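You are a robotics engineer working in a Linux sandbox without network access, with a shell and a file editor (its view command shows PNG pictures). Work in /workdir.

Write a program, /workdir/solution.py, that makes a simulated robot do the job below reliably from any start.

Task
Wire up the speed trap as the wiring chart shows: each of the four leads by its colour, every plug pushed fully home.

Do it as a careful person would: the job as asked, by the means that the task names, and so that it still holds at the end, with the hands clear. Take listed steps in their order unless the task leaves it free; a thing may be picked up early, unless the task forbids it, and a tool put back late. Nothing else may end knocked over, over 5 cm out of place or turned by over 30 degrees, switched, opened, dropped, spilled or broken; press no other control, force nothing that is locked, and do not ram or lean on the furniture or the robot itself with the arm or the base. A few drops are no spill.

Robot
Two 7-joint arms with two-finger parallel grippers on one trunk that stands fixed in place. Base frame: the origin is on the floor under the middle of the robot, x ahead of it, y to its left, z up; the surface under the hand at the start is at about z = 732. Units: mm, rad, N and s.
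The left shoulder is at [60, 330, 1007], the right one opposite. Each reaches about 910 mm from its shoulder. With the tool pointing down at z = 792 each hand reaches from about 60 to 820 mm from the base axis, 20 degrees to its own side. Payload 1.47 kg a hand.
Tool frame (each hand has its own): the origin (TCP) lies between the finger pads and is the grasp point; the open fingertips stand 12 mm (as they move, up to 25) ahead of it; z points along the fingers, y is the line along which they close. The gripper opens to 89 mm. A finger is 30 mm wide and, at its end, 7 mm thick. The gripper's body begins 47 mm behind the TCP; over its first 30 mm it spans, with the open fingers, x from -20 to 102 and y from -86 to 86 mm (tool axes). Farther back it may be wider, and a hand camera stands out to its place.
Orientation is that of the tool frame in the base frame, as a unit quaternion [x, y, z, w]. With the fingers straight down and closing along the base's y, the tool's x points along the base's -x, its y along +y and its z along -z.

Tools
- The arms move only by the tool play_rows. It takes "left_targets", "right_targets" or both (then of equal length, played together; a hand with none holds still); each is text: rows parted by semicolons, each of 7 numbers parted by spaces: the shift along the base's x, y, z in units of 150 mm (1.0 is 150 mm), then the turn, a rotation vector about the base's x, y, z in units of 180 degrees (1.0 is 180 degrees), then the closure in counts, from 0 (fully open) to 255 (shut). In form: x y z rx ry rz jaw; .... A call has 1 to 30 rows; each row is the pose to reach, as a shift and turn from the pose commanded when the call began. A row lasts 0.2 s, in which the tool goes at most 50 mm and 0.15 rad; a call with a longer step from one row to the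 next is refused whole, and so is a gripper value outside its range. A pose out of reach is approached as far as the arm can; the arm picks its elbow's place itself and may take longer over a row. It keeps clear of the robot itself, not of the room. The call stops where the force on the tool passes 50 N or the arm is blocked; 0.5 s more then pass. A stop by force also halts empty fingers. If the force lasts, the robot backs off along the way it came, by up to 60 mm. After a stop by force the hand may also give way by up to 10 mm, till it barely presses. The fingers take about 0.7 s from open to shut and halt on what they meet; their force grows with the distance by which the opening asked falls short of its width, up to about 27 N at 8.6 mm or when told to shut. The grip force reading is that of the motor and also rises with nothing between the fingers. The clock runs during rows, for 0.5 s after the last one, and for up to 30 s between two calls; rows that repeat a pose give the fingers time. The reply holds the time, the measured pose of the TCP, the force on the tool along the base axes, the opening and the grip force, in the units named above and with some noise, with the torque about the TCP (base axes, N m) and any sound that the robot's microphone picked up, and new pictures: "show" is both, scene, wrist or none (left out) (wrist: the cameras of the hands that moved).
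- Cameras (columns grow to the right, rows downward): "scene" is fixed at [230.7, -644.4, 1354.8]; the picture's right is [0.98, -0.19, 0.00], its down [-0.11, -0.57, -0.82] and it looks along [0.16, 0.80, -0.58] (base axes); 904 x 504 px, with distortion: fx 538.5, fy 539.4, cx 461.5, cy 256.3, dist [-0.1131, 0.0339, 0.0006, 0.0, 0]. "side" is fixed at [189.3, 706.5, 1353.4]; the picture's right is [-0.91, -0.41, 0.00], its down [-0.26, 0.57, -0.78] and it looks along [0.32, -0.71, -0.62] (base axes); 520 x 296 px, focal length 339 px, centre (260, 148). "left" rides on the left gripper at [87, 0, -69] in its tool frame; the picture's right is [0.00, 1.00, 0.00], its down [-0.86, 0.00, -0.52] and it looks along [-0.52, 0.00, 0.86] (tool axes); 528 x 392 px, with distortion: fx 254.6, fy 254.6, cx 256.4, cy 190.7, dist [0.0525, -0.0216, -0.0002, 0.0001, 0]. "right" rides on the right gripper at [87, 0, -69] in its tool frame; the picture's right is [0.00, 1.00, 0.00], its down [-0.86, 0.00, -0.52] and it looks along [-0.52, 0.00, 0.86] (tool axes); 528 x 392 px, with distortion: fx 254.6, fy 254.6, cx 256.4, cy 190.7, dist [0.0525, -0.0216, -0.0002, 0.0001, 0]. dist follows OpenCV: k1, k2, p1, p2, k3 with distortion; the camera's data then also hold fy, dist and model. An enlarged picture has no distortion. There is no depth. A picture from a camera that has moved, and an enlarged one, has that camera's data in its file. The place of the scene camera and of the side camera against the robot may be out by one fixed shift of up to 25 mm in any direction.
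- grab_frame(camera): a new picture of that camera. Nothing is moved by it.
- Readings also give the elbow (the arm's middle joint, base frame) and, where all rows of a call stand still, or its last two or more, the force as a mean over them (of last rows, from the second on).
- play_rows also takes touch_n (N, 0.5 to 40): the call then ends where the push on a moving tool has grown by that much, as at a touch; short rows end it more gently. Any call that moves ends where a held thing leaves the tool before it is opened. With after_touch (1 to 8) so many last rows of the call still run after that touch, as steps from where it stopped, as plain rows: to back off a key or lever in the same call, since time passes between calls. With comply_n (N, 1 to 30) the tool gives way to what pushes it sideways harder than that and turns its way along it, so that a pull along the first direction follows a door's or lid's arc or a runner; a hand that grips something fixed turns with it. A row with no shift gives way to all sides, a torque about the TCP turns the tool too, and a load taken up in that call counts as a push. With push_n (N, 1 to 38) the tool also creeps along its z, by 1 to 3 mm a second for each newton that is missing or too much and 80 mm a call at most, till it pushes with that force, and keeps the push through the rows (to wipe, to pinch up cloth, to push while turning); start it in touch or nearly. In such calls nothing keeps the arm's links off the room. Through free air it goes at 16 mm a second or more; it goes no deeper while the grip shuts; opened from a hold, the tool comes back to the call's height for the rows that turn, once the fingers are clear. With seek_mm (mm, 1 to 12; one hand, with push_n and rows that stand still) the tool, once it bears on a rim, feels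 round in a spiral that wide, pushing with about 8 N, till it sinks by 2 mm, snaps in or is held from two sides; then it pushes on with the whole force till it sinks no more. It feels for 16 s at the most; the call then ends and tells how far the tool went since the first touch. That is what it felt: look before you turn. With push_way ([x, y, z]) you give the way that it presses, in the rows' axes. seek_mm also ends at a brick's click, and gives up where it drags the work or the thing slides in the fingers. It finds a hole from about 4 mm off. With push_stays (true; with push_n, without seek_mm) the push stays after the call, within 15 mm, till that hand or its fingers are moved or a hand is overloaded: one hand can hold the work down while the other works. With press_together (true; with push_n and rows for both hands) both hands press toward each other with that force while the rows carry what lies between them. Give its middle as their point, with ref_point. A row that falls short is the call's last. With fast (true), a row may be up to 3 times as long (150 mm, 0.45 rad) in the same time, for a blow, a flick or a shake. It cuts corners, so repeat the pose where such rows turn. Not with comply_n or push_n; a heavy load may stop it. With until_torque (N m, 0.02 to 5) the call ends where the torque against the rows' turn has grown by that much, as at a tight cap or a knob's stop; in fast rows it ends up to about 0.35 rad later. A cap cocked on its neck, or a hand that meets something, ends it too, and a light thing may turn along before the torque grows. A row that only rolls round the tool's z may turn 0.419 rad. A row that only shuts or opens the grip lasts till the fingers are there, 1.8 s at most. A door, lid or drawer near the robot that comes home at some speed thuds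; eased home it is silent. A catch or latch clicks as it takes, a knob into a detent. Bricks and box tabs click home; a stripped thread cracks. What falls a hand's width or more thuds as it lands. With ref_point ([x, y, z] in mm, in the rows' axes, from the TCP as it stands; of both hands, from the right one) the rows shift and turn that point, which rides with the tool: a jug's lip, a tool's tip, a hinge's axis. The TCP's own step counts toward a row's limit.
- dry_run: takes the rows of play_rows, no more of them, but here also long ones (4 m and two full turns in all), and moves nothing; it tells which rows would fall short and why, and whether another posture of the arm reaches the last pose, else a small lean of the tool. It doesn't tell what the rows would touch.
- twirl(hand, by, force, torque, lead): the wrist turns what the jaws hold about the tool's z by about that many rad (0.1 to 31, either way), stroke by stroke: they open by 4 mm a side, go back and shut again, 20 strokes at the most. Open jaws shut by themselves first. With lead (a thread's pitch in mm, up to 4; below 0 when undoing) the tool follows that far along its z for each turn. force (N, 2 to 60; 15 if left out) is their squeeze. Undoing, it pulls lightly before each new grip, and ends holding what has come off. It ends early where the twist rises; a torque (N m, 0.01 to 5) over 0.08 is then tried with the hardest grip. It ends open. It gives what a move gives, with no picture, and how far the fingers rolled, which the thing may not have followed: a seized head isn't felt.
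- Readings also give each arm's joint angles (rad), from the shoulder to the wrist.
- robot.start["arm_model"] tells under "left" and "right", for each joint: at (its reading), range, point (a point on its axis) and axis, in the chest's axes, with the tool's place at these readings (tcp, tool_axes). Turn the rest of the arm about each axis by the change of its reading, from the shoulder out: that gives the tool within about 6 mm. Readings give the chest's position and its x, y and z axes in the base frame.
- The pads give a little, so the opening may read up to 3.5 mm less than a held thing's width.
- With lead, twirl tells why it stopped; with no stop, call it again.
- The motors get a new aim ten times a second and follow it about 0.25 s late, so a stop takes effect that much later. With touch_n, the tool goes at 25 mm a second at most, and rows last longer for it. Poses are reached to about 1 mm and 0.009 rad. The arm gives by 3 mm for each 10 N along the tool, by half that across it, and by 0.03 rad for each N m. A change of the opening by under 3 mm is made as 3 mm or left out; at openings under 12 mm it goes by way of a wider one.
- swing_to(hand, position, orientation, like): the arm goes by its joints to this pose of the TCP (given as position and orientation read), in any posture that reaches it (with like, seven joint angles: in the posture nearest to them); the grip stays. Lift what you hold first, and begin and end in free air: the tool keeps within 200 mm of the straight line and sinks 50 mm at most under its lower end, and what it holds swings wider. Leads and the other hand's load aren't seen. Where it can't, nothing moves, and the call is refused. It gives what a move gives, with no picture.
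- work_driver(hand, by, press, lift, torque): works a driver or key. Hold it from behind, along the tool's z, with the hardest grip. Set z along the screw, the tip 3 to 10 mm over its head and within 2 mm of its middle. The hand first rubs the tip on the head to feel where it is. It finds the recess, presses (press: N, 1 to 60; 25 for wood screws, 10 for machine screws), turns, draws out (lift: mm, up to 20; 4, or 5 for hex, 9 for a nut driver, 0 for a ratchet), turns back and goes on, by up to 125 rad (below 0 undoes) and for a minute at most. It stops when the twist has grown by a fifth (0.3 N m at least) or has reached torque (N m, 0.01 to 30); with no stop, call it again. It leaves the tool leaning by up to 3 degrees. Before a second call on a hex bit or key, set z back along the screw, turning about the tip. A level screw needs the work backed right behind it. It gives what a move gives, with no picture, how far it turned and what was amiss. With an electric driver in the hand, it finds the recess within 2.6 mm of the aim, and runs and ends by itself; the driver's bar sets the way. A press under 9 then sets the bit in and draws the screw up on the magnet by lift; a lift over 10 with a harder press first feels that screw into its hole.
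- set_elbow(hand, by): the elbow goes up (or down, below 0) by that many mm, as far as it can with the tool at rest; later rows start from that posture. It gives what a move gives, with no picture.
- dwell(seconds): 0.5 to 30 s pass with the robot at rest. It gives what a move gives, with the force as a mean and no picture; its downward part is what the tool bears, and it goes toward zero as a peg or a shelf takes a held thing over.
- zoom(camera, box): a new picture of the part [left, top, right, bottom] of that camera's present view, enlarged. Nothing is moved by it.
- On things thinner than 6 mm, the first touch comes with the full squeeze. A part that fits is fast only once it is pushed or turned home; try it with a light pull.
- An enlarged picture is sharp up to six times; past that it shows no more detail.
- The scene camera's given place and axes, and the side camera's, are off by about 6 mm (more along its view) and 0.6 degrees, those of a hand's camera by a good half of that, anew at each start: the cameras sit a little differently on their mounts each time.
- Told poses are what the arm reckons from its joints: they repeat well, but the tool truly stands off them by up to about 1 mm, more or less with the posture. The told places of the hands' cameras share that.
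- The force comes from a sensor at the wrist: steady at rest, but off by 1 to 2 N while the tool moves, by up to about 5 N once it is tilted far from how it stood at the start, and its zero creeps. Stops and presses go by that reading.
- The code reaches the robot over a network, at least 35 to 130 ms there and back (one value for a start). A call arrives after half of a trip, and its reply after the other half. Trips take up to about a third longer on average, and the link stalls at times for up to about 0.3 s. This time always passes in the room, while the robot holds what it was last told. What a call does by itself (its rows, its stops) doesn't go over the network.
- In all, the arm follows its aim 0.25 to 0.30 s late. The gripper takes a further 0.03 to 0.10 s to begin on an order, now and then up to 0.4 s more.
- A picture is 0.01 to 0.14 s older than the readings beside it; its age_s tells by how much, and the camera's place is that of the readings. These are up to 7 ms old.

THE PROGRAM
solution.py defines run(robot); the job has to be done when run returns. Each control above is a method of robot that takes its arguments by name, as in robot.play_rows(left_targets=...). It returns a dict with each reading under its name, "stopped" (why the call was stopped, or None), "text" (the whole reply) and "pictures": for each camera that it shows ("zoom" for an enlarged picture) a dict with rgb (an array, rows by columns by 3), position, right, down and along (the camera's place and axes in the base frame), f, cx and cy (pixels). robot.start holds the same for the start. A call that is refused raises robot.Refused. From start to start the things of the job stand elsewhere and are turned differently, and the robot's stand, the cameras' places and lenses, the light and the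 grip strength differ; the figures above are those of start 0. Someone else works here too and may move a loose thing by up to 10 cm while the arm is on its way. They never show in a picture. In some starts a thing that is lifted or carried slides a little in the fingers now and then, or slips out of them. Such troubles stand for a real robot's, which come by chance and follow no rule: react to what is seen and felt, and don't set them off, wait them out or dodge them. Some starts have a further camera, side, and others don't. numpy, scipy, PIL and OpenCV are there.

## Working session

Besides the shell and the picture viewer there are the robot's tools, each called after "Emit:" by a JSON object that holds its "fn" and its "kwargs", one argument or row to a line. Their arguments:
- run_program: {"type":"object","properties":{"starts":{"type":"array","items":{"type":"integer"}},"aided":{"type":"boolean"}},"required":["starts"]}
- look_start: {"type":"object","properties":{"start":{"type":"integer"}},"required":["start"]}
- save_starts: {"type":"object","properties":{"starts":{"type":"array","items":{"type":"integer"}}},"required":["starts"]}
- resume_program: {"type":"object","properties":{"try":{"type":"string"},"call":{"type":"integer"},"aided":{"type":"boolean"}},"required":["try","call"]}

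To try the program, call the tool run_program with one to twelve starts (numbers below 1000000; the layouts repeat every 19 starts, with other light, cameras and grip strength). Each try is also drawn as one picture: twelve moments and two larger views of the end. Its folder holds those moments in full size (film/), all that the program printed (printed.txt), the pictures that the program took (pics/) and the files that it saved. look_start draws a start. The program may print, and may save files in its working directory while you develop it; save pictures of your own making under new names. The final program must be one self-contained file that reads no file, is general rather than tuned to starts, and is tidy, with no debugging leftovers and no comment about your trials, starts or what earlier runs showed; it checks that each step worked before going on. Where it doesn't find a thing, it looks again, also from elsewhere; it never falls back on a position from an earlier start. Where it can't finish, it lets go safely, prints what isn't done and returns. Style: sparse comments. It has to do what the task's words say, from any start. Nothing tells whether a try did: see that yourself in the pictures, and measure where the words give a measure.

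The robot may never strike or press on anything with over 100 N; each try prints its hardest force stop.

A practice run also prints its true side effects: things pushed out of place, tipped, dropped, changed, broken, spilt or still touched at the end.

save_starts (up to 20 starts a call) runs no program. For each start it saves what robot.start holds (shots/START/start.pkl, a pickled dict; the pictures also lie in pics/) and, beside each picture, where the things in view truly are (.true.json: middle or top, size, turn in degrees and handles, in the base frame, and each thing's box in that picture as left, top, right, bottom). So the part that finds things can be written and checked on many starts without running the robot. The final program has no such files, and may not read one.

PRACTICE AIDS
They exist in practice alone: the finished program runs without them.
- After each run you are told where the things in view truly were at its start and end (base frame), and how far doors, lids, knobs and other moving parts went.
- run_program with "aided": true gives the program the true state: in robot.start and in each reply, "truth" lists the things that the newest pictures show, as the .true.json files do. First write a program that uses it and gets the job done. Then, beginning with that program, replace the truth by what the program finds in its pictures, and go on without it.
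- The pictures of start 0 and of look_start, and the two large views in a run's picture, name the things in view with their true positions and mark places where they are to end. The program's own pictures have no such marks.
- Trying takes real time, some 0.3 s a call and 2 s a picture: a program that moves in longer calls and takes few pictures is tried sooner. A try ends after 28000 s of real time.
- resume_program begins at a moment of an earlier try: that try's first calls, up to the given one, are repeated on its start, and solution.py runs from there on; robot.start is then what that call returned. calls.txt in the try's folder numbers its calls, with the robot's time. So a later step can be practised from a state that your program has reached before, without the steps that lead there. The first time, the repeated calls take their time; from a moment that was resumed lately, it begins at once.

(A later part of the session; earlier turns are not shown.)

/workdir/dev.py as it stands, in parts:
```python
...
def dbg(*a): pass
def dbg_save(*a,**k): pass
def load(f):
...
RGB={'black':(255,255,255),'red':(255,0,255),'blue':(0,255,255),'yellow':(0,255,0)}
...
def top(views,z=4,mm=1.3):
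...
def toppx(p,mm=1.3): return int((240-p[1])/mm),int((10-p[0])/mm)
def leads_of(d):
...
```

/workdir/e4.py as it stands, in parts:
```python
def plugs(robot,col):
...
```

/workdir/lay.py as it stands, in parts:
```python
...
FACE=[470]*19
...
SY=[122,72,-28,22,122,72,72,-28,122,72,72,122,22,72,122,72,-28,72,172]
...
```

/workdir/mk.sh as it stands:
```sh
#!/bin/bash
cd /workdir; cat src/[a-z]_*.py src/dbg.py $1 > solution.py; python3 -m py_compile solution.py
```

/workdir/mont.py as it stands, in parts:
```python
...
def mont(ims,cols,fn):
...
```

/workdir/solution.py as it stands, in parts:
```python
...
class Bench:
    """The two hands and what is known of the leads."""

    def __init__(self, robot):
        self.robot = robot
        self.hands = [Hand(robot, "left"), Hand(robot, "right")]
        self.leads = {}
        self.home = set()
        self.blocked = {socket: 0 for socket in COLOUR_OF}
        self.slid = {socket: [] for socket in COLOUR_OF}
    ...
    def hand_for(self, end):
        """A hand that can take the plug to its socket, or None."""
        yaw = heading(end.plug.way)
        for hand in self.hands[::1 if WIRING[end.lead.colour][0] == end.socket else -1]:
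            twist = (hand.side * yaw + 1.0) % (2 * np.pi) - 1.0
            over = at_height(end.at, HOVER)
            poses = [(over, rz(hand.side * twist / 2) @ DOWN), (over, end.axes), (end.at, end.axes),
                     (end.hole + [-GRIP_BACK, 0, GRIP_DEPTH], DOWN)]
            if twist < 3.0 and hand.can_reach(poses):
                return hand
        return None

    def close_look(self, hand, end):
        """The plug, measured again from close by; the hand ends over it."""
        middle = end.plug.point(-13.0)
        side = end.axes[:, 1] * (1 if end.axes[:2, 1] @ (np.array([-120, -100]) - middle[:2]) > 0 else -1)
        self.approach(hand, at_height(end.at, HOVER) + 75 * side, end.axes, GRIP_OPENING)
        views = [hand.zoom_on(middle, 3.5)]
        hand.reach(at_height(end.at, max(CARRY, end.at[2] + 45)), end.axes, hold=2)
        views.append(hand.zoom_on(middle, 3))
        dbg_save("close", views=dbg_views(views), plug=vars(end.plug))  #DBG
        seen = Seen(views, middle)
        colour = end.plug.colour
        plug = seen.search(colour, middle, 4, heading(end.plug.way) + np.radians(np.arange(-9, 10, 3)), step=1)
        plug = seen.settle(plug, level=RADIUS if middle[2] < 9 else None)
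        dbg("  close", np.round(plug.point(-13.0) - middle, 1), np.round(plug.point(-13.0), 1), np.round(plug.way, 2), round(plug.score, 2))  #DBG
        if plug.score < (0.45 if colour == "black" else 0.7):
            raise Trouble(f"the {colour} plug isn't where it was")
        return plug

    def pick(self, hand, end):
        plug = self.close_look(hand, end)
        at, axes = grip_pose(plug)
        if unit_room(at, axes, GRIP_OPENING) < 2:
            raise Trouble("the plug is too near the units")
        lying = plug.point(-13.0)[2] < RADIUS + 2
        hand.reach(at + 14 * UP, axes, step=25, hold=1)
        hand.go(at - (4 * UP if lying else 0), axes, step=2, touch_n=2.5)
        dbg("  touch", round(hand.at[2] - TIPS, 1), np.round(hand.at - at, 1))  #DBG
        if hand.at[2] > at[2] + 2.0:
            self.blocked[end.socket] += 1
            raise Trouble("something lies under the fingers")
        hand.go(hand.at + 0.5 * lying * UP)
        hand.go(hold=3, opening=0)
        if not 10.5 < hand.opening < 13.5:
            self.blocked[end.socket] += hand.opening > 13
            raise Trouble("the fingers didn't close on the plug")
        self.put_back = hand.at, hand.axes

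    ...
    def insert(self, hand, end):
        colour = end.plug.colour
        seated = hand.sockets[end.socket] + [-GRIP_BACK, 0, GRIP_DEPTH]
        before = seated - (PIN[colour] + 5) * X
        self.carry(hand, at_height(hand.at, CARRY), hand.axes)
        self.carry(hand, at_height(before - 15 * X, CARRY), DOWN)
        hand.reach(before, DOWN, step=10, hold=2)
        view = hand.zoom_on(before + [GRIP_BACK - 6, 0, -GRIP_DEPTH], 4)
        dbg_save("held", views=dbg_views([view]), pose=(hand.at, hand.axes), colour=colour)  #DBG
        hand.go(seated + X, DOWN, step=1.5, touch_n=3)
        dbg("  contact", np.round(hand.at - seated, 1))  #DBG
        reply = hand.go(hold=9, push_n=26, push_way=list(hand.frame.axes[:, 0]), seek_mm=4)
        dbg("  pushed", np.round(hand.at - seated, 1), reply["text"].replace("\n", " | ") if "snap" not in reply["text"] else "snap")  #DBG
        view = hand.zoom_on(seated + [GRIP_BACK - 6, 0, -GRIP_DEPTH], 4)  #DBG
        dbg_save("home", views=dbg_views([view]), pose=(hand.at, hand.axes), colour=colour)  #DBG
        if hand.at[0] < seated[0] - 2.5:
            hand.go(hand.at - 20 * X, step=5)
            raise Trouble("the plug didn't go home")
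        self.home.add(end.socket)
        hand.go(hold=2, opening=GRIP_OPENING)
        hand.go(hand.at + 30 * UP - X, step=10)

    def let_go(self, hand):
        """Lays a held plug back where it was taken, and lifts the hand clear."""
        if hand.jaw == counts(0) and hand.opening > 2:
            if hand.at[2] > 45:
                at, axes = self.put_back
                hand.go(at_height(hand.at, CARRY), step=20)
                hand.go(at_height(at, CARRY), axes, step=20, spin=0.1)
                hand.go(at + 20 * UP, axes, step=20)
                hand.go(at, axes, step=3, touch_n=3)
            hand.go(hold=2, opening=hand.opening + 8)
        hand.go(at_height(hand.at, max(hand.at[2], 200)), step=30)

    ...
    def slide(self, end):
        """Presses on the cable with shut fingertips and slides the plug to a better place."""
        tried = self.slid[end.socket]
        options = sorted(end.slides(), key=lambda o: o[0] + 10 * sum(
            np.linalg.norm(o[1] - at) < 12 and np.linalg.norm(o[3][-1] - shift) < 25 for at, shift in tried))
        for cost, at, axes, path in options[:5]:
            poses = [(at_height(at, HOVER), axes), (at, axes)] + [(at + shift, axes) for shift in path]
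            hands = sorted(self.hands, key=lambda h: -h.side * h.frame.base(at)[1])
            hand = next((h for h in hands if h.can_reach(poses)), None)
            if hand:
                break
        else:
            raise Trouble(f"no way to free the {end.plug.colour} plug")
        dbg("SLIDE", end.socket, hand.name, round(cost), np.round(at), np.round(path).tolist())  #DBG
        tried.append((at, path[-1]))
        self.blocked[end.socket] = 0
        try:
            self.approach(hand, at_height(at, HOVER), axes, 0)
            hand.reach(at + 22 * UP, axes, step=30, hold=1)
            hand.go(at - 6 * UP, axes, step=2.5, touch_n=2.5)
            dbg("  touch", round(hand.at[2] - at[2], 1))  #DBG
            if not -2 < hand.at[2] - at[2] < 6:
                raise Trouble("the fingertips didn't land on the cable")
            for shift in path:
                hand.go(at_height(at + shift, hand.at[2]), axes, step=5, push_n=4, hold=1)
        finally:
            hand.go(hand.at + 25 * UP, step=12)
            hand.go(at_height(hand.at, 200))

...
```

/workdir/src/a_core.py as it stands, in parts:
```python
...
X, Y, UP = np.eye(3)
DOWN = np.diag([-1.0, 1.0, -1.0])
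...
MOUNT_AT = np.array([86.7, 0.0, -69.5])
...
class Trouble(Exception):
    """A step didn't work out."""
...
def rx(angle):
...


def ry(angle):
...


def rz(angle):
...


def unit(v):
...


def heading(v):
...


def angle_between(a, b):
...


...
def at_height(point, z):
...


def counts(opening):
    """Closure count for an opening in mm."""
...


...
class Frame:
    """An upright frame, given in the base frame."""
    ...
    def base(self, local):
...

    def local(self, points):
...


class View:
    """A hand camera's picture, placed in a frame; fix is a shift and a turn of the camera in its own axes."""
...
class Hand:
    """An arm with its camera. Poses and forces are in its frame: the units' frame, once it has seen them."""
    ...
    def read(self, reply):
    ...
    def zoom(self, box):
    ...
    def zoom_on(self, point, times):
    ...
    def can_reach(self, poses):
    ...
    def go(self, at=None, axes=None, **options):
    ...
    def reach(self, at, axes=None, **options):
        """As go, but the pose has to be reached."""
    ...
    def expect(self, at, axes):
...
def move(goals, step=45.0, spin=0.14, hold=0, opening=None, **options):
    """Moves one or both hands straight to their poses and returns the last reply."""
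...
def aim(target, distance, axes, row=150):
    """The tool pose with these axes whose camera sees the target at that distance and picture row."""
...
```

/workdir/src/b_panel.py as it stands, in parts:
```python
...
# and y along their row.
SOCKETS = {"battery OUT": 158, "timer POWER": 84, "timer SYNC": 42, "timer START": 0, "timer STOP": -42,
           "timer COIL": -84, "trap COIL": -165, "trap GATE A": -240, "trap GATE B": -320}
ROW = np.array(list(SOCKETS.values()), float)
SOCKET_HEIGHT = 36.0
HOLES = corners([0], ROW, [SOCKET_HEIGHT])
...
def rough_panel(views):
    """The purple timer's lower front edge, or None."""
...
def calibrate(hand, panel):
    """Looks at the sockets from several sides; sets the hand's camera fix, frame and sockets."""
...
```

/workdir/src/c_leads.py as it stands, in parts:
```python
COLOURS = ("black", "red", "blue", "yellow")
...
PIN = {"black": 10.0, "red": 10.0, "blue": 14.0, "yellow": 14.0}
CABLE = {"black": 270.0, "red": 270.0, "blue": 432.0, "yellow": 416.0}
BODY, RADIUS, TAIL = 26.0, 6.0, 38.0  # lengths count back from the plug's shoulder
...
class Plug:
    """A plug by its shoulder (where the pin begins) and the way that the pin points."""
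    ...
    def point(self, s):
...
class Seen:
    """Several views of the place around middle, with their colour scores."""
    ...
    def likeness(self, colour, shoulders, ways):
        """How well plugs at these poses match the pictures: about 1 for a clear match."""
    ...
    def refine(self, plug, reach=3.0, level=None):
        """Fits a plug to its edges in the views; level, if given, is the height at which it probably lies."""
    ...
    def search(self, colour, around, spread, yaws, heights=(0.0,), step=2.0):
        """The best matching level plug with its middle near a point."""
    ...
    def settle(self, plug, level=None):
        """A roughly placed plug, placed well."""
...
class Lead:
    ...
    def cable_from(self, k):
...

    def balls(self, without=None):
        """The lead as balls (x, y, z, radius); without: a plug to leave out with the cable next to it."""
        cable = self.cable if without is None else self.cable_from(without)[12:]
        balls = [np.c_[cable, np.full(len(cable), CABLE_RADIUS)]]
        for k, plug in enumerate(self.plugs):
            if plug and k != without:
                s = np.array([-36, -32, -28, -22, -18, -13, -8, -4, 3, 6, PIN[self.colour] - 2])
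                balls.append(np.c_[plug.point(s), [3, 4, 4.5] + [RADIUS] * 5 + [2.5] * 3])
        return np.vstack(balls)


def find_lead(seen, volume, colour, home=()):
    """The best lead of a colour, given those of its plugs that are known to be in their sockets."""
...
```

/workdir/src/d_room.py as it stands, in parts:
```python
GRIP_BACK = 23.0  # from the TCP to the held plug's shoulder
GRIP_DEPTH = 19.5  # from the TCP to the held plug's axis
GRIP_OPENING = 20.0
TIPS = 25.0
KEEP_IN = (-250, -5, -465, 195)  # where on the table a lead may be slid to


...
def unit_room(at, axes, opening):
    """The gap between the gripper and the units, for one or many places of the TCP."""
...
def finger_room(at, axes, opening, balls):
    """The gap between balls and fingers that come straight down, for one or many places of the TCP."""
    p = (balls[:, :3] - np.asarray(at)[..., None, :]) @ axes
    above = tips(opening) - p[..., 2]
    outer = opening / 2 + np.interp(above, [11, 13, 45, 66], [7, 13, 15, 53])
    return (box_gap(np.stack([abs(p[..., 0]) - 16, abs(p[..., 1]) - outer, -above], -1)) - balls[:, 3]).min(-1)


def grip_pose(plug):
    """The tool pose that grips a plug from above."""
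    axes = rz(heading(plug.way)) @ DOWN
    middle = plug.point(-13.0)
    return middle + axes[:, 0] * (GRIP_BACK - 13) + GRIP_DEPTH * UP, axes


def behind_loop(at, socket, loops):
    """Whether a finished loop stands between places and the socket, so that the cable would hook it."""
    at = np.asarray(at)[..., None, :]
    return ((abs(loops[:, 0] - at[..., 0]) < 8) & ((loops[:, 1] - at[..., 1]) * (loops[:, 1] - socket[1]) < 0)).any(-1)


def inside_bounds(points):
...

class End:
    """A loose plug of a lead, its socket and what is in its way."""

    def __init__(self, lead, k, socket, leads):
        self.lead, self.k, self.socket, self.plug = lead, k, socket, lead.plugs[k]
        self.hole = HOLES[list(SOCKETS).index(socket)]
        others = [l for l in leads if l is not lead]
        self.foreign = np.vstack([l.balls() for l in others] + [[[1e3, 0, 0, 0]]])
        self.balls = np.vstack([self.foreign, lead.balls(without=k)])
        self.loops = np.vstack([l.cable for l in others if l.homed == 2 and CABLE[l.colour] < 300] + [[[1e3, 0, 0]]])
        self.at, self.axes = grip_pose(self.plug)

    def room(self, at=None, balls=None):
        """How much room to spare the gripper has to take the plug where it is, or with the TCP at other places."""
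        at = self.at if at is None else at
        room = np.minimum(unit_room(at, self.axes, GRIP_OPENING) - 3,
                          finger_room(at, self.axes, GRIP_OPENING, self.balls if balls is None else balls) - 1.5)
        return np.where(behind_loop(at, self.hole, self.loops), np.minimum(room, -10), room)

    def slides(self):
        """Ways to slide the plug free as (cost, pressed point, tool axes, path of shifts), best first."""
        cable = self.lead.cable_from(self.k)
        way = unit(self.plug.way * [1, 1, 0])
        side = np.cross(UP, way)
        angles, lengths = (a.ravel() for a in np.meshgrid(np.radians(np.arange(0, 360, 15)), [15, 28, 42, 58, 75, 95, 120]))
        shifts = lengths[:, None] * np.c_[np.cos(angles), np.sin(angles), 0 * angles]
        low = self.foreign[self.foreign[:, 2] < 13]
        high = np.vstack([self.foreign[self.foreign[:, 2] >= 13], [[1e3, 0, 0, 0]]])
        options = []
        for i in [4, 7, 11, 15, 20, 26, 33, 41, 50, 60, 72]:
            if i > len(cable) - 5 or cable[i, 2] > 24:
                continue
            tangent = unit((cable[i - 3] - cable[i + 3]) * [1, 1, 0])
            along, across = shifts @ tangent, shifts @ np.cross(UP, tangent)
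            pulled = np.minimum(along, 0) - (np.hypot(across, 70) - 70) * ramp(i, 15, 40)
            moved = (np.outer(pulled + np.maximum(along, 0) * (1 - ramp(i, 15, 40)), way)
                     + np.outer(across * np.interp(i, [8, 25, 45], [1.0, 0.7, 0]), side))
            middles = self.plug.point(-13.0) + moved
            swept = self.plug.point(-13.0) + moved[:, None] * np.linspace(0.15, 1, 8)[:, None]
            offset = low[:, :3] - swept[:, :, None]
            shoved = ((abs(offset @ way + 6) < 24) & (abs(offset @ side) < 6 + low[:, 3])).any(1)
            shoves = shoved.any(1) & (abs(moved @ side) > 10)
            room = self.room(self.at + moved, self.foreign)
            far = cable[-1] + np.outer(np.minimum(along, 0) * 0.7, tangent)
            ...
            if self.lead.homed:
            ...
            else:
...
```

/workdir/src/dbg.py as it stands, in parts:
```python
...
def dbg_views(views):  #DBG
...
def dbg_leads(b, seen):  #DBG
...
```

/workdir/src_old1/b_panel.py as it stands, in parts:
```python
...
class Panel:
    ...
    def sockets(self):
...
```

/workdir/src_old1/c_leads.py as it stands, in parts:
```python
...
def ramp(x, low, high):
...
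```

```bash
cd /workdir && cp -r src src_old2 && python3 - <<'E'
import re
p='src/d_room.py'; s=open(p).read()
s=s.replace('''KEEP_IN = (-250, -5, -465, 195)  # where on the table a lead may be slid to
''','''KEEP_IN = (-255, -5, -465, 200)  # where on the table a lead may be slid to
SHOULDER = np.array([60.0, 330.0])
SPAN = (235.0, 715.0)  # how near to its shoulder and how far from it a hand can work on the table
''')
s=s.replace('''    """The gap between balls and fingers that come straight down, for one or many places of the TCP."""
    p = (balls[:, :3] - np.asarray(at)[..., None, :]) @ axes''','''    """The gap between balls and fingers that come straight down, for one or many places of the TCP."""
    p = (balls[..., :3] - np.asarray(at)[..., None, :]) @ axes''')
s=s.replace("-1)) - balls[:, 3]).min(-1)","-1)) - balls[..., 3]).min(-1)")
s=s.replace('''def grip_pose(plug):''','''def arm_room(hand, at):
    """How far places lie inside the span of a hand."""
    radius = np.linalg.norm(hand.frame.base(at)[..., :2] - SHOULDER * [1, hand.side], axis=-1)
    return np.minimum(radius - SPAN[0], SPAN[1] - radius)


def twist(hand, yaw):
    """A heading as a turn of the hand toward its own side."""
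    return (hand.side * yaw + 1.0) % (2 * np.pi) - 1.0


def grip_pose(plug):''')
a=s.index('class End:')
s=s[:a]+'''class End:
    """A loose plug of a lead, its socket and what is in its way."""

    def __init__(self, lead, k, socket, leads, hands):
        self.lead, self.k, self.socket = lead, k, socket
        self.plug = lead.plugs[k] or lead.guess()
        self.hole = HOLES[list(SOCKETS).index(socket)]
        self.hands = [h for h in hands if twist(h, heading(self.plug.way)) <= np.pi + 0.05]
        others = [l for l in leads if l is not lead]
        self.foreign = np.vstack([l.balls() for l in others] + [[[1e3, 0, 0, 0]]])
        self.balls = np.vstack([self.foreign, lead.balls(without=k)])
        self.loops = np.vstack([l.cable for l in others if l.homed == 2 and CABLE[l.colour] < 300] + [[[1e3, 0, 0]]])
        self.at, self.axes = grip_pose(self.plug)

    def room(self, at=None, balls=None):
        """How much room to spare the gripper has to take the plug where it is, or with the TCP at other places."""
        at = self.at if at is None else at
        span = np.max([np.minimum(arm_room(h, at), arm_room(h, self.hole) + 60) for h in self.hands], axis=0)
        room = np.min([unit_room(at, self.axes, GRIP_OPENING) - 3, 0.7 * span,
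                       finger_room(at, self.axes, GRIP_OPENING, self.balls if balls is None else balls) - 1.5], axis=0)
        return np.where(behind_loop(at, self.hole, self.loops), np.minimum(room, -10), room)

    def follows(self, i, tangent, shifts):
        """How the plug moves when point i of its cable is shifted."""
        way = unit(self.plug.way * [1, 1, 0])
        along, across = shifts @ tangent, shifts @ np.cross(UP, tangent)
        slack = ramp(i, 15, 40)
        forward = np.minimum(along, 0) + np.maximum(along, 0) * (1 - slack) - (np.hypot(across, 70) - 70) * slack
        return np.outer(forward, way) + np.outer(across * np.interp(i, [8, 25, 45], [1.0, 0.7, 0]), np.cross(UP, way))

    def slides(self, urge):
        """Ways to slide the plug free as (cost, TCP, tool axes, path of shifts); with urge, bolder ones."""
        cable, middle = self.lead.cable_from(self.k), self.plug.point(-13.0)
        way = unit(self.plug.way * [1, 1, 0])
        side = np.cross(UP, way)
        angles, lengths = (a.ravel() for a in np.meshgrid(np.radians(np.arange(0, 360, 15)), SLIDES))
        shifts = lengths[:, None] * np.c_[np.cos(angles), np.sin(angles), 0 * angles]
        low = self.foreign[:, 2] < 13
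        high = np.vstack([self.foreign[~low], [[1e3, 0, 0, 0]]])
        options = []
        for i in (4, 7, 11, 15, 20, 26, 33, 41, 50, 60, 72):
            if i > len(cable) - 5 or cable[i, 2] > 24:
                continue
            tangent = unit((cable[i - 3] - cable[i + 3]) * [1, 1, 0])
            along = shifts @ tangent
            moved = self.follows(i, tangent, shifts)
            middles = middle + moved

            # What the plug sweeps sideways is shoved on a little further and left there.
            offset = self.foreign[:, :3] - (middle + moved[:, None] * np.linspace(0.15, 1, 8)[:, None])[:, :, None]
            shoved = ((abs(offset @ way + 6) < 24) & (abs(offset @ side) < 6 + self.foreign[:, 3])).any(1)
            shoved &= low & (abs(moved @ side) > 10)[:, None]
            shoves = shoved.any(1)
            balls = np.tile(self.foreign, (len(shifts), 1, 1))
            balls[ndi.maximum_filter1d(shoved, 13, axis=1) & low, 3] = -50
            room = self.room(self.at + moved, balls)

            fine = inside_bounds(middles + 24 * way) & inside_bounds(cable[i] + shifts)
            if self.lead.homed:
                fine &= np.linalg.norm(cable[i] + shifts - cable[-1], axis=1) < 3 * (len(cable) - i) - 15
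            else:
                fine &= inside_bounds(cable[-1] + np.outer(0.7 * np.minimum(along, 0) - 45, tangent)) | (along > -8)
            cost = (0.12 * lengths + 0.15 * i + 12 * shoves + 3 * np.maximum(12 - room, 0)
                    + 0.1 * np.maximum(along, 0) + 0.25 * np.maximum(-190 - middles[:, 0], 0)
                    + 0.04 * urge * np.linalg.norm(middles[:, :2] - [-130, self.hole[1]], axis=1)
                    + np.maximum(12 * min(urge, 4) - np.linalg.norm(moved, axis=1), 0))
            for yaw in (0.0, heading(tangent) % np.pi - np.pi / 2):
                pose = press_pose(cable[i], yaw)
                if pose is None or finger_room(*pose, 0, high) < 1:
                    continue
                at, axes = pose
                crowded = np.clip(3 - finger_room(at, axes, 0, self.foreign), 0, 8)
                for n in np.argsort(cost + 1e3 * ~fine)[:12]:
                    path = [shifts[n] + 25 * np.sign(moved[n] @ side) * side] * int(shoves[n]) + [shifts[n]]
                    places = at + np.vstack([np.outer(np.linspace(0, 1, 12), p) for p in path])
                    if (fine[n] and inside_bounds(places[11:]).all() and unit_room(places, axes, 0).min() > 3
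                            and finger_room(places, axes, 0, high).min() > -3):
                        options.append((cost[n] + 4 * crowded + 2 * abs(yaw), at, axes, path))
                        break
        return options
'''
s=s.replace('''def behind_loop(''','''def press_pose(point, yaw):
    """A tool pose whose shut fingertips press on a cable there, or None if the units leave no room."""
    for lean, aside in ((0, 0), (0, -6), (0.1, -6)):
        axes = ry(-lean) @ rz(yaw) @ DOWN
        at = at_height(point, 3.0) + aside * X - TIPS * axes[:, 2]
        if unit_room(at, axes, 0) > 3:
            return at, axes
    return None


def behind_loop(''')
s=s.replace("SHOULDER = np.array","SLIDES = (15, 28, 42, 58, 75, 95, 120)\nSHOULDER = np.array")
open(p,'w').write(s)

p='src/c_leads.py'; s=open(p).read()
s=s.replace('''    def balls(self, without=None):''','''    def guess(self):
        """Where the unseen plug may be: beyond the last of the cable that shows."""
        way = unit(self.cable[-1] - self.cable[max(-8, -len(self.cable))] + 1e-3 * Y)
        return Plug(self.colour, at_height(self.cable[-1] + TAIL * way, RADIUS), way * [1, 1, 0] + 1e-3 * Y)

    def balls(self, without=None):''')
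open(p,'w').write(s)
E
cat > src/e_bench.py <<'E'


WIRING = {"black": ("battery OUT", "timer POWER"), "red": ("timer COIL", "trap COIL"),
          "yellow": ("timer START", "trap GATE A"), "blue": ("timer STOP", "trap GATE B")}
COLOUR_OF = {socket: colour for colour, pair in WIRING.items() for socket in pair}
# From the short loops outward, so that few plugs end up under a finished lead.
STAGE = {"battery OUT": 0, "timer POWER": 0, "trap COIL": 1, "timer COIL": 1,
         "trap GATE A": 2, "trap GATE B": 2, "timer STOP": 3, "timer START": 3}
HOVER = 165.0  # TCP height at which the fingers clear the units
CARRY = 85.0
HELD = np.array([GRIP_BACK, 0, -GRIP_DEPTH])  # from the TCP to the shoulder of a plug held toward its socket


class Blocked(Trouble):
    """A plug can't be taken where it lies."""


def camera_pose(place, target, row):
    """The tool pose whose camera stands at place and has the target in that row of its picture."""
    sight = target - place
    axes = (rx(np.arctan2(sight[1], np.hypot(sight[0], sight[2])))
            @ ry(0.544 + np.arctan((row - 191) / 255) - np.arctan2(sight[0], -sight[2])) @ DOWN)
    return aim(target, np.linalg.norm(sight), axes, row)


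def in_socket(socket):
    return Plug(COLOUR_OF[socket], [0, SOCKETS[socket], SOCKET_HEIGHT], X, 1.0)


class Bench:
    """The two hands and what is known of the leads."""

    def __init__(self, robot):
        self.hands = [Hand(robot, "left"), Hand(robot, "right")]
        self.leads = {}
        self.home = set()
        self.blocked = set()
        self.setbacks = dict.fromkeys(STAGE, 0)
        self.slid = {socket: [] for socket in STAGE}
        self.put_back = None

    def other(self, hand):
        return self.hands[hand is self.hands[0]]

    def parking(self, hand):
        return hand.frame.local([320, hand.side * 440, 1020]), hand.frame.axes.T @ rz(0.4 * hand.side) @ DOWN

    def park(self, hand):
        at, axes = self.parking(hand)
        if np.linalg.norm(at - hand.at) > 10:
            hand.go(at, axes)

    def approach(self, hand, at, axes, opening):
        """Brings one hand to a pose over the table, with the other out of its way."""
        self.park(self.other(hand))
        while angle_between(axes, hand.axes) > 2.4:
            hand.go(axes=rz(1.5 * hand.side) @ hand.axes)
        hand.reach(at, axes, hold=1, opening=opening)

    def find_units(self):
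        rough = rough_panel([View(h.lens) for h in self.hands])
        for hand in self.hands:
            self.park(self.other(hand))
            if not calibrate(hand, rough):
                return False
        return True

    def survey(self):
        """Finds all leads anew."""
        views = []
        for back, aside in ((290, 10), (150, 90), (60, -20)):
            goals = {}
            for hand in self.hands:
                y = -150 + hand.side * 150
                goals[hand] = camera_pose(np.array([-back, y + hand.side * aside, 345]), np.array([-140, y, 0]), 120)
            move(goals, hold=2, opening=89)
            views += [hand.zoom([76, 0, 436, 270]) for hand in self.hands]
        dbg_save("survey", views=dbg_views(views), home=self.home)  #DBG
        seen = Seen(views, np.array([-140, -150, 0]))
        for socket in list(self.home):
            plug = in_socket(socket)
            if seen.likeness(plug.colour, plug.shoulder[None], X[None])[0] < 0.2:
                dbg("TROUBLE not home any more", socket)  #DBG
                self.home.remove(socket)
        volume = seen.volume()
        leads = {c: find_lead(seen, volume[..., k], c, [in_socket(s) for s in WIRING[c] if s in self.home])
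                 for k, c in enumerate(COLOURS)}
        self.leads = {c: lead for c, lead in leads.items() if lead}
        dbg_leads(self, seen)  #DBG

    def end_for(self, socket):
        """The loose end that is to go into a socket, or None if its lead isn't seen."""
        lead = self.leads.get(COLOUR_OF[socket])
        if lead is None:
            return None
        side = 1 if WIRING[lead.colour][0] == socket else -1
        k = 1 if lead.homed else int(side * (lead.cable[-1, 1] - lead.cable[0, 1]) > 0)
        return End(lead, k, socket, self.leads.values(), self.hands)

    def hand_for(self, end):
        """A hand that can take the plug to its socket, or None."""
        over = at_height(end.at, HOVER)
        for hand in sorted(end.hands, key=lambda h: -twist(h, heading(end.plug.way))):
            if arm_room(hand, end.at) > 0:
                self.park(self.other(hand))
                halfway = rz(hand.side * twist(hand, heading(end.plug.way)) / 2) @ DOWN
                if hand.can_reach([(over, halfway), (over, end.axes), (end.at, end.axes), (end.hole - HELD, DOWN)]):
                    return hand
        return None

    def close_look(self, hand, end):
        """The plug, measured again from close by; the hand ends over it."""
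        middle = end.plug.point(-13.0)
        side = end.axes[:, 1] * (1 if end.axes[:2, 1] @ (np.array([-120, -100]) - middle[:2]) > 0 else -1)
        self.approach(hand, at_height(end.at, HOVER) + 75 * side, end.axes, GRIP_OPENING)
        views = [hand.zoom_on(middle, 3.5)]
        hand.reach(at_height(end.at, max(CARRY, end.at[2] + 45)), end.axes, hold=2)
        views.append(hand.zoom_on(middle, 3))
        dbg_save("close", views=dbg_views(views), plug=vars(end.plug))  #DBG
        seen = Seen(views, middle)
        colour = end.plug.colour
        plug = seen.search(colour, middle, 4, heading(end.plug.way) + np.radians(np.arange(-9, 10, 3)), step=1)
        plug = seen.settle(plug, level=RADIUS if middle[2] < 9 else None)
        dbg("  close", np.round(plug.point(-13.0) - middle, 1), np.round(plug.point(-13.0), 1), np.round(plug.way, 2), round(plug.score, 2))  #DBG
        if plug.score < (0.45 if colour == "black" else 0.7):
            raise Trouble(f"the {colour} plug isn't where it was")
        return plug

    def pick(self, hand, end):
        plug = self.close_look(hand, end)
        at, axes = grip_pose(plug)
        if unit_room(at, axes, GRIP_OPENING) < 2:
            raise Blocked("the plug is too near the units")
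        lying = plug.point(-13.0)[2] < RADIUS + 3
        hand.reach(at + 14 * UP, axes, step=25, hold=1)
        hand.go(at_height(at, TIPS - 3) if lying else at, axes, step=2, touch_n=2.5)
        dbg("  touch", round(hand.at[2] - TIPS, 1), np.round(hand.at - at, 1))  #DBG
        if hand.at[2] > at[2] + 2.0:
            raise Blocked("something lies under the fingers")
        if lying:
            hand.go(hand.at + 0.5 * UP)
        self.put_back = hand.at, hand.axes
        hand.go(hold=3, opening=0)
        if hand.opening > 13:
            raise Blocked("the fingers caught more than the plug")
        self.check_grip(hand)

    def check_grip(self, hand):
        if not 10.5 < hand.opening < 13.5:
            raise Trouble("the plug isn't between the fingers")

    def carry(self, hand, at, axes, step=20, hold=0):
        hand.go(at, axes, step=step, spin=0.1, hold=hold)
        self.check_grip(hand)
        hand.expect(at, axes)

    def push_home(self, hand, socket):
        """Pushes the held plug straight in; tells whether it is home."""
        seated = hand.sockets[socket] - HELD
        hand.go(seated + X, DOWN, step=1.5, touch_n=3)
        dbg("  contact", np.round(hand.at - seated, 1))  #DBG
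        reply = hand.go(hold=9, push_n=26, push_way=list(hand.frame.axes[:, 0]), seek_mm=4)
        dbg("  pushed", np.round(hand.at - seated, 1), reply["text"].replace("\n", " | ") if "snap" not in reply["text"] else "snap")  #DBG
        view = hand.zoom_on(seated + HELD - 6 * X, 4)  #DBG
        dbg_save("home", views=dbg_views([view]), pose=(hand.at, hand.axes), colour=COLOUR_OF[socket])  #DBG
        return "snap" in reply["text"] or hand.at[0] > seated[0] - 2

    def insert(self, hand, socket):
        colour = COLOUR_OF[socket]
        before = hand.sockets[socket] - HELD - (PIN[colour] + 6) * X
        self.carry(hand, at_height(hand.at, CARRY), hand.axes)
        self.carry(hand, at_height(before - 15 * X, CARRY), DOWN)
        self.carry(hand, before, DOWN, step=10, hold=2)
        view = hand.zoom_on(before + HELD - 6 * X, 4)
        dbg_save("held", views=dbg_views([view]), pose=(hand.at, hand.axes), colour=colour)  #DBG
        if not self.push_home(hand, socket):
            hand.go(hand.at - 20 * X, step=5)
            raise Trouble("the plug didn't go home")
        self.home.add(socket)
        hand.go(hold=2, opening=GRIP_OPENING)
        hand.go(hand.at + 30 * UP - X, step=10)

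    def let_go(self, hand):
        """Lays a held plug back where it was taken, and lifts the hand clear."""
        if hand.jaw == counts(0) and hand.opening > 2:
            at, axes = self.put_back
            if np.linalg.norm(hand.at - at) > 10:
                hand.go(at_height(hand.at, CARRY), step=20)
                hand.go(at_height(at, CARRY), axes, step=20, spin=0.1)
                hand.go(at + 25 * UP, axes, step=20)
                hand.go(at, axes, step=3, touch_n=3)
            hand.go(hold=2, opening=hand.opening + 8)
        hand.go(at_height(hand.at, max(hand.at[2], 200)), step=30)

    def plug_in(self, hand, end):
        try:
            self.pick(hand, end)
            self.insert(hand, end.socket)
        finally:
            self.let_go(hand)

    def slide(self, end):
        """Presses on the cable with shut fingertips and slides the plug to a better place."""
        tried = self.slid[end.socket]
        options = sorted(end.slides(self.setbacks[end.socket] + max(len(tried) - 1, 0)), key=lambda o: o[0] + 10 * sum(
            np.linalg.norm(o[1] - at) < 12 and np.linalg.norm(o[3][-1] - shift) < 25 for at, shift in tried))
        for cost, at, axes, path in options[:8]:
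            places = [at_height(at, HOVER), at] + [at + shift for shift in path]
            hands = [h for h in self.hands if arm_room(h, np.array(places)).min() > 0]
            for hand in sorted(hands, key=lambda h: -h.side * h.frame.base(at)[1]):
                self.park(self.other(hand))
                if hand.can_reach([(place, axes) for place in places]):
                    dbg("SLIDE", end.socket, hand.name, round(cost), np.round(at), np.round(path).tolist())  #DBG
                    tried.append((at, path[-1]))
                    self.blocked.discard(end.socket)
                    return self.drag(hand, at, axes, path)
        raise Trouble(f"no way to free the {end.plug.colour} plug")

    def drag(self, hand, at, axes, path):
        try:
            self.approach(hand, at_height(at, HOVER), axes, 0)
            hand.reach(at + 22 * UP, axes, step=30, hold=1)
            hand.go(at - 6 * UP, axes, step=2.5, touch_n=2.5)
            dbg("  touch", round(hand.at[2] - at[2], 1))  #DBG
            if not -2 < hand.at[2] - at[2] < 6:
                raise Trouble("the fingertips didn't land on the cable")
            for shift in path:
                hand.go(at_height(at + shift, hand.at[2]), axes, step=5, push_n=4, hold=1)
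        finally:
            hand.go(hand.at + 25 * UP, step=12)
            hand.go(at_height(hand.at, 200))

    def choose(self):
        """The next end to see to, and the hand that can plug it in (None if it has to be freed first)."""
        effort = {s: self.setbacks[s] + len(self.slid[s]) for s in STAGE if s not in self.home}
        ends = [end for end in map(self.end_for, effort) if end]
        if not ends:
            raise Trouble("no loose lead is seen")
        rank = {end: STAGE[end.socket] + effort[end.socket] // 5 for end in ends}
        ends = sorted((e for e in ends if rank[e] == min(rank.values())), key=lambda e: effort[e.socket])
        for end in ends:
            dbg("  room", end.socket, round(float(end.room()), 1), end.socket in self.blocked)  #DBG
            if end.lead.plugs[end.k] and end.room() > 0 and end.socket not in self.blocked:
                hand = self.hand_for(end)
                if hand:
                    return end, hand
                self.setbacks[end.socket] += 1
        return ends[0], None

    def step(self):
        """Plugs one end in, or makes room for that."""
        end, hand = self.choose()
        try:
            if hand:
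                dbg("PLUG", end.socket, hand.name)  #DBG
                self.plug_in(hand, end)
            else:
                self.slide(end)
        except Trouble as trouble:
            self.setbacks[end.socket] += 1
            if hand and (isinstance(trouble, Blocked) or self.setbacks[end.socket] % 2 == 0):
                self.blocked.add(end.socket)
            raise

    def gaps(self):
        """How far each plug stands out of its socket, as seen from above."""
        views = []
        for y in (180, 110, 40, -30):
            places = {hand: np.array([-35, y + 140 * (hand.side - 1), 270]) for hand in self.hands}
            move({hand: camera_pose(p, np.array([-20, p[1], SOCKET_HEIGHT]), 240) for hand, p in places.items()},
                 hold=2, opening=89)
            views += [hand.zoom([150, 160, 362, 319]) for hand in self.hands]
        dbg_save("seats", views=dbg_views(views))  #DBG
        gaps = {}
        for socket in STAGE:
            plug = in_socket(socket)
            seen = Seen(sorted(views, key=lambda v: abs(v.at[1] - plug.shoulder[1]))[:2], plug.shoulder)
            shoulders = plug.point(-np.arange(0.0, 16.0))
            best = seen.likeness(plug.colour, shoulders, np.tile(X, (16, 1))).argmax()
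            plug = seen.refine(Plug(plug.colour, shoulders[best], X), reach=2, level=SOCKET_HEIGHT)
            dbg("  seat", socket, best, np.round(plug.shoulder - in_socket(socket).shoulder, 1), round(plug.score, 2))  #DBG
            gaps[socket] = -plug.shoulder[0]
        return gaps


def run(robot):
    bench = Bench(robot)
    bench.find_units()
    for _ in range(28):
        if len(bench.home) == len(STAGE):
            break
        bench.survey()
        try:
            bench.step()
        except Trouble as trouble:
            dbg("TROUBLE", trouble)  #DBG
            pass
    bench.gaps()
    for hand in bench.hands:
        bench.park(hand)
    print(sorted(set(STAGE) - bench.home))
E
cat > t5.py <<'E'
exec(open('dev.py').read())
from multiprocessing import Pool
import lay
class H: 
    def __init__(s,side,frame): s.side,s.frame=side,frame
def one(s):
    d=load(f'runs/008_start{s}/d001_survey.pkl'); seen,V,L=leads_of(d); im=top(d['views']).copy()
    F=Frame([lay.FACE[s],lay.SY[s],732])
    b=Bench.__new__(Bench); b.leads=L; b.hands=[H(1,F),H(-1,F)]; out=f'{s}: '
    for sock in COLOUR_OF:
        e=b.end_for(sock); r=float(e.room()); out+=f'{r:.0f} '
        if r<=0:
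            t=time.time(); o=sorted(e.slides(0),key=lambda o:o[0])
            if o:
                c,at,ax,path=o[0]; out+=f'(c{c:.0f} {time.time()-t:.1f}s) '; p=at
                cv2.circle(im,toppx(at),4,RGB[e.plug.colour],1)
                for sh in path: cv2.arrowedLine(im,toppx(p),toppx(at+sh),RGB[e.plug.colour],1); p=at+sh
            else: out+='(none) '
    print(out,flush=True); return im
if __name__=='__main__':
    cv2.setNumThreads(1)
    with Pool(2) as p: ims=p.map(one,(0,1,2,8,9,10,11,12,14,16,17,18))
    mont(ims,3,'v/a.png')
E
cat lay.py | head -20; ./mk.sh; python3 t5.py; python3 - <<'E'
exec(open('dev.py').read())
a,ax=camera_pose(np.array([-35,0,270.]),np.array([-20,0,36.]),240); print(a, ax[:,2], a+ax@MOUNT_AT, unit_room(a,ax,89), unit_room(a+[0,-240,0],ax,89))
a,ax=camera_pose(np.array([-150,90,345.]),np.array([-140,0,0.]),120); print(a, ax[:,2], a+ax@MOUNT_AT)
E
```

```text
import json,glob,numpy as np
FACE=[470]*19
for k in (2,7,8,11): FACE[k]=520
FACE[16]=570
SY=[122,72,-28,22,122,72,72,-28,122,72,72,122,22,72,122,72,-28,72,172]
def truth(s):
    T={}
    for f in sorted(glob.glob(f'/workdir/shots/{s}/pics/*.true.json')):
        for t in json.load(open(f))['things']:
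            if t['name'].endswith('plug'): T[(t['name'].split()[0],tuple(t['centre']))]=t
    return T
if __name__=='__main__':
    for s in range(19):
        T=truth(s); out=f'{s:2d} f{FACE[s]} y{SY[s]:4d} '
        for c in ('black','red','blue','yellow'):
            P=sorted([k[1] for k in T if k[0]==c],key=lambda p:-p[1])
            out+=c[:3]+' '+' '.join(f'({p[0]-FACE[s]:4.0f},{p[1]-SY[s]:4.0f}'+(f',{p[2]-732:.0f})' if p[2]>739 else ')') for p in P)+' | '
        print(out)
0: -22 (c6 0.5s) 5 5 11 -44 (c13 0.4s) 2 23 28 
2: 32 -7 (c17 0.5s) 14 12 -6 (c4 0.4s) 11 1 12 
8: -18 (c6 0.9s) -31 (c13 0.9s) 7 19 0 7 31 27 
1: 12 -6 (c21 0.9s) -4 (c14 0.9s) -10 (c5 0.9s) 24 -8 (c4 0.9s) -4 (c16 0.9s) 24 
11: 2 -26 (c24 0.5s) -6 (c4 0.7s) 27 22 21 19 25 
9: -26 (c8 0.9s) -3 (c21 0.9s) -34 (c37 0.9s) 6 -3 (c8 0.9s) 27 31 -3 (c4 0.8s) 
12: 31 -5 (c4 0.7s) -23 (c18 0.8s) 3 17 -17 (c20 0.7s) 16 14 
10: 18 -3 (c8 0.9s) -24 (c18 1.0s) -7 (c4 0.8s) 9 31 33 -22 (c11 0.7s) 
14: 15 -15 (c17 0.9s) -4 (c16 0.8s) -26 (c14 0.5s) -45 (c15 0.5s) 23 16 32 
16: -22 (c8 0.9s) -3 (c15 0.9s) -3 (c18 0.9s) -3 (c15 0.9s) 31 32 -32 (c20 0.9s) 16 
17: 32 -28 (c38 0.8s) -24 (c46 0.8s) 32 -25 (c8 0.9s) -23 (c8 0.9s) -32 (c22 0.9s) -1 (c2 0.8s) 
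18: 4 -24 (c21 0.9s) 32 -18 (c8 0.9s) -51 (c12 0.8s) 19 -33 (c20 0.8s) 31 
[-10.11115164   0.         161.69291454] [-0.62085105  0.         -0.78392855] [-34.92860945   0.         270.00373481] 46.738976732519696 27.678751214764215
[-82.83707948  67.66969981 259.50946198] [-0.24107084 -0.24488105 -0.93910496] [-150.22565817   89.96268937  345.00181297]
```

View /workdir/v/a.png

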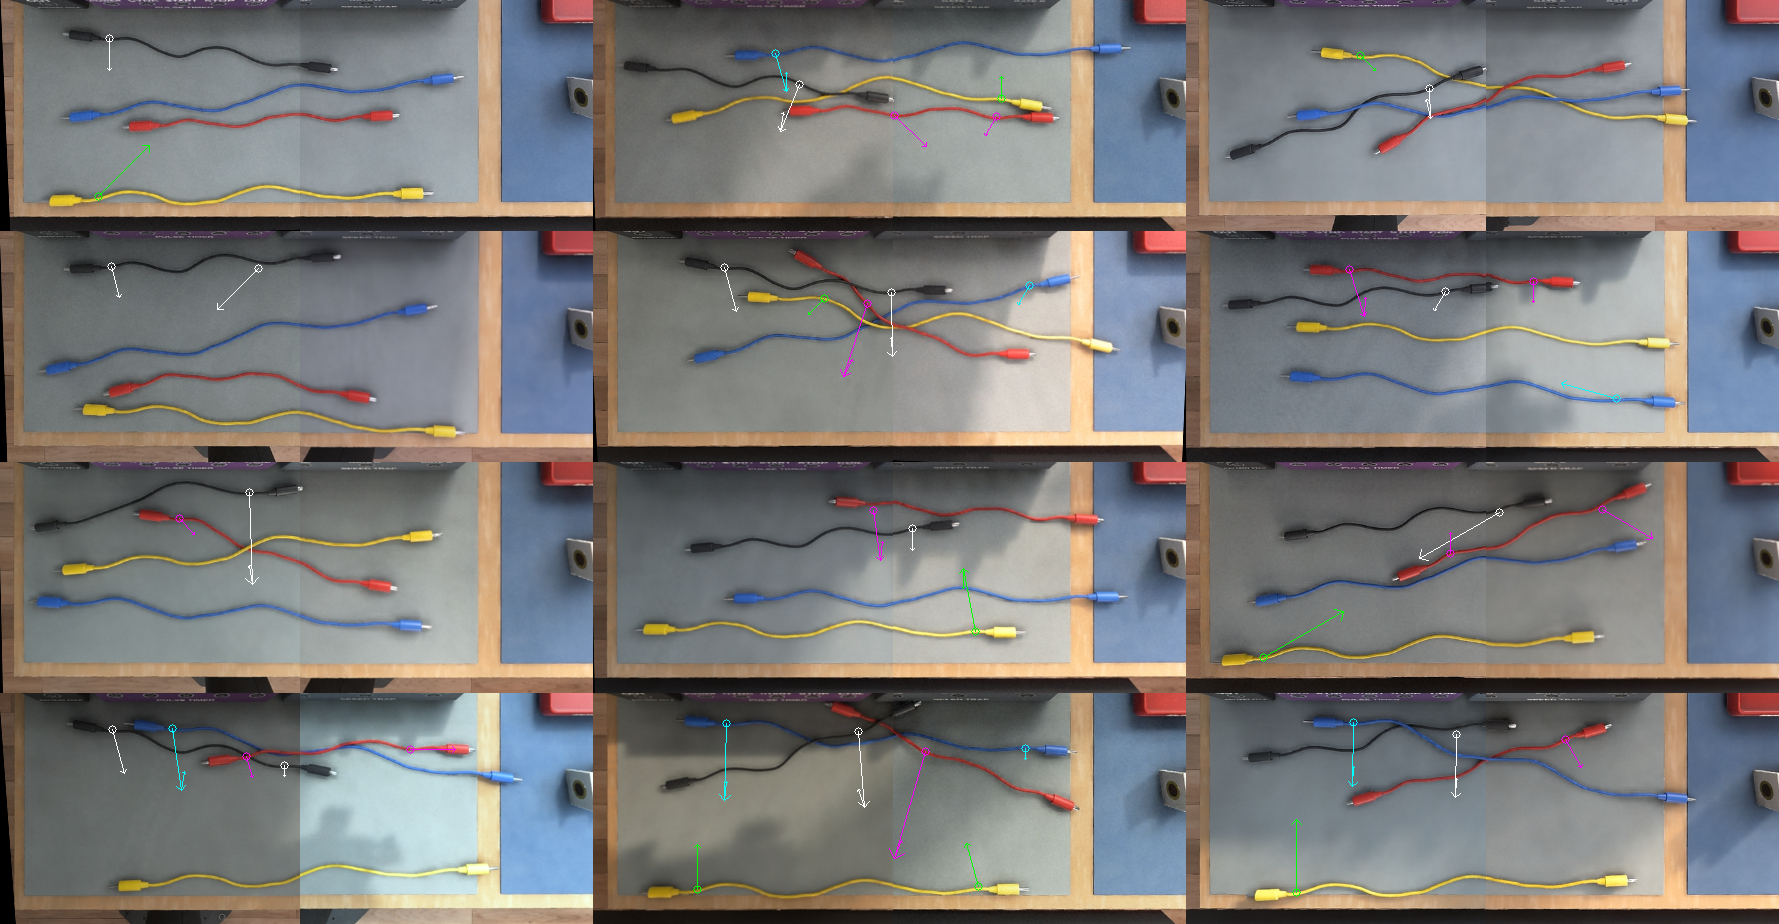

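```bash
cd /workdir && ./mk.sh
```

```text
(no output)
```

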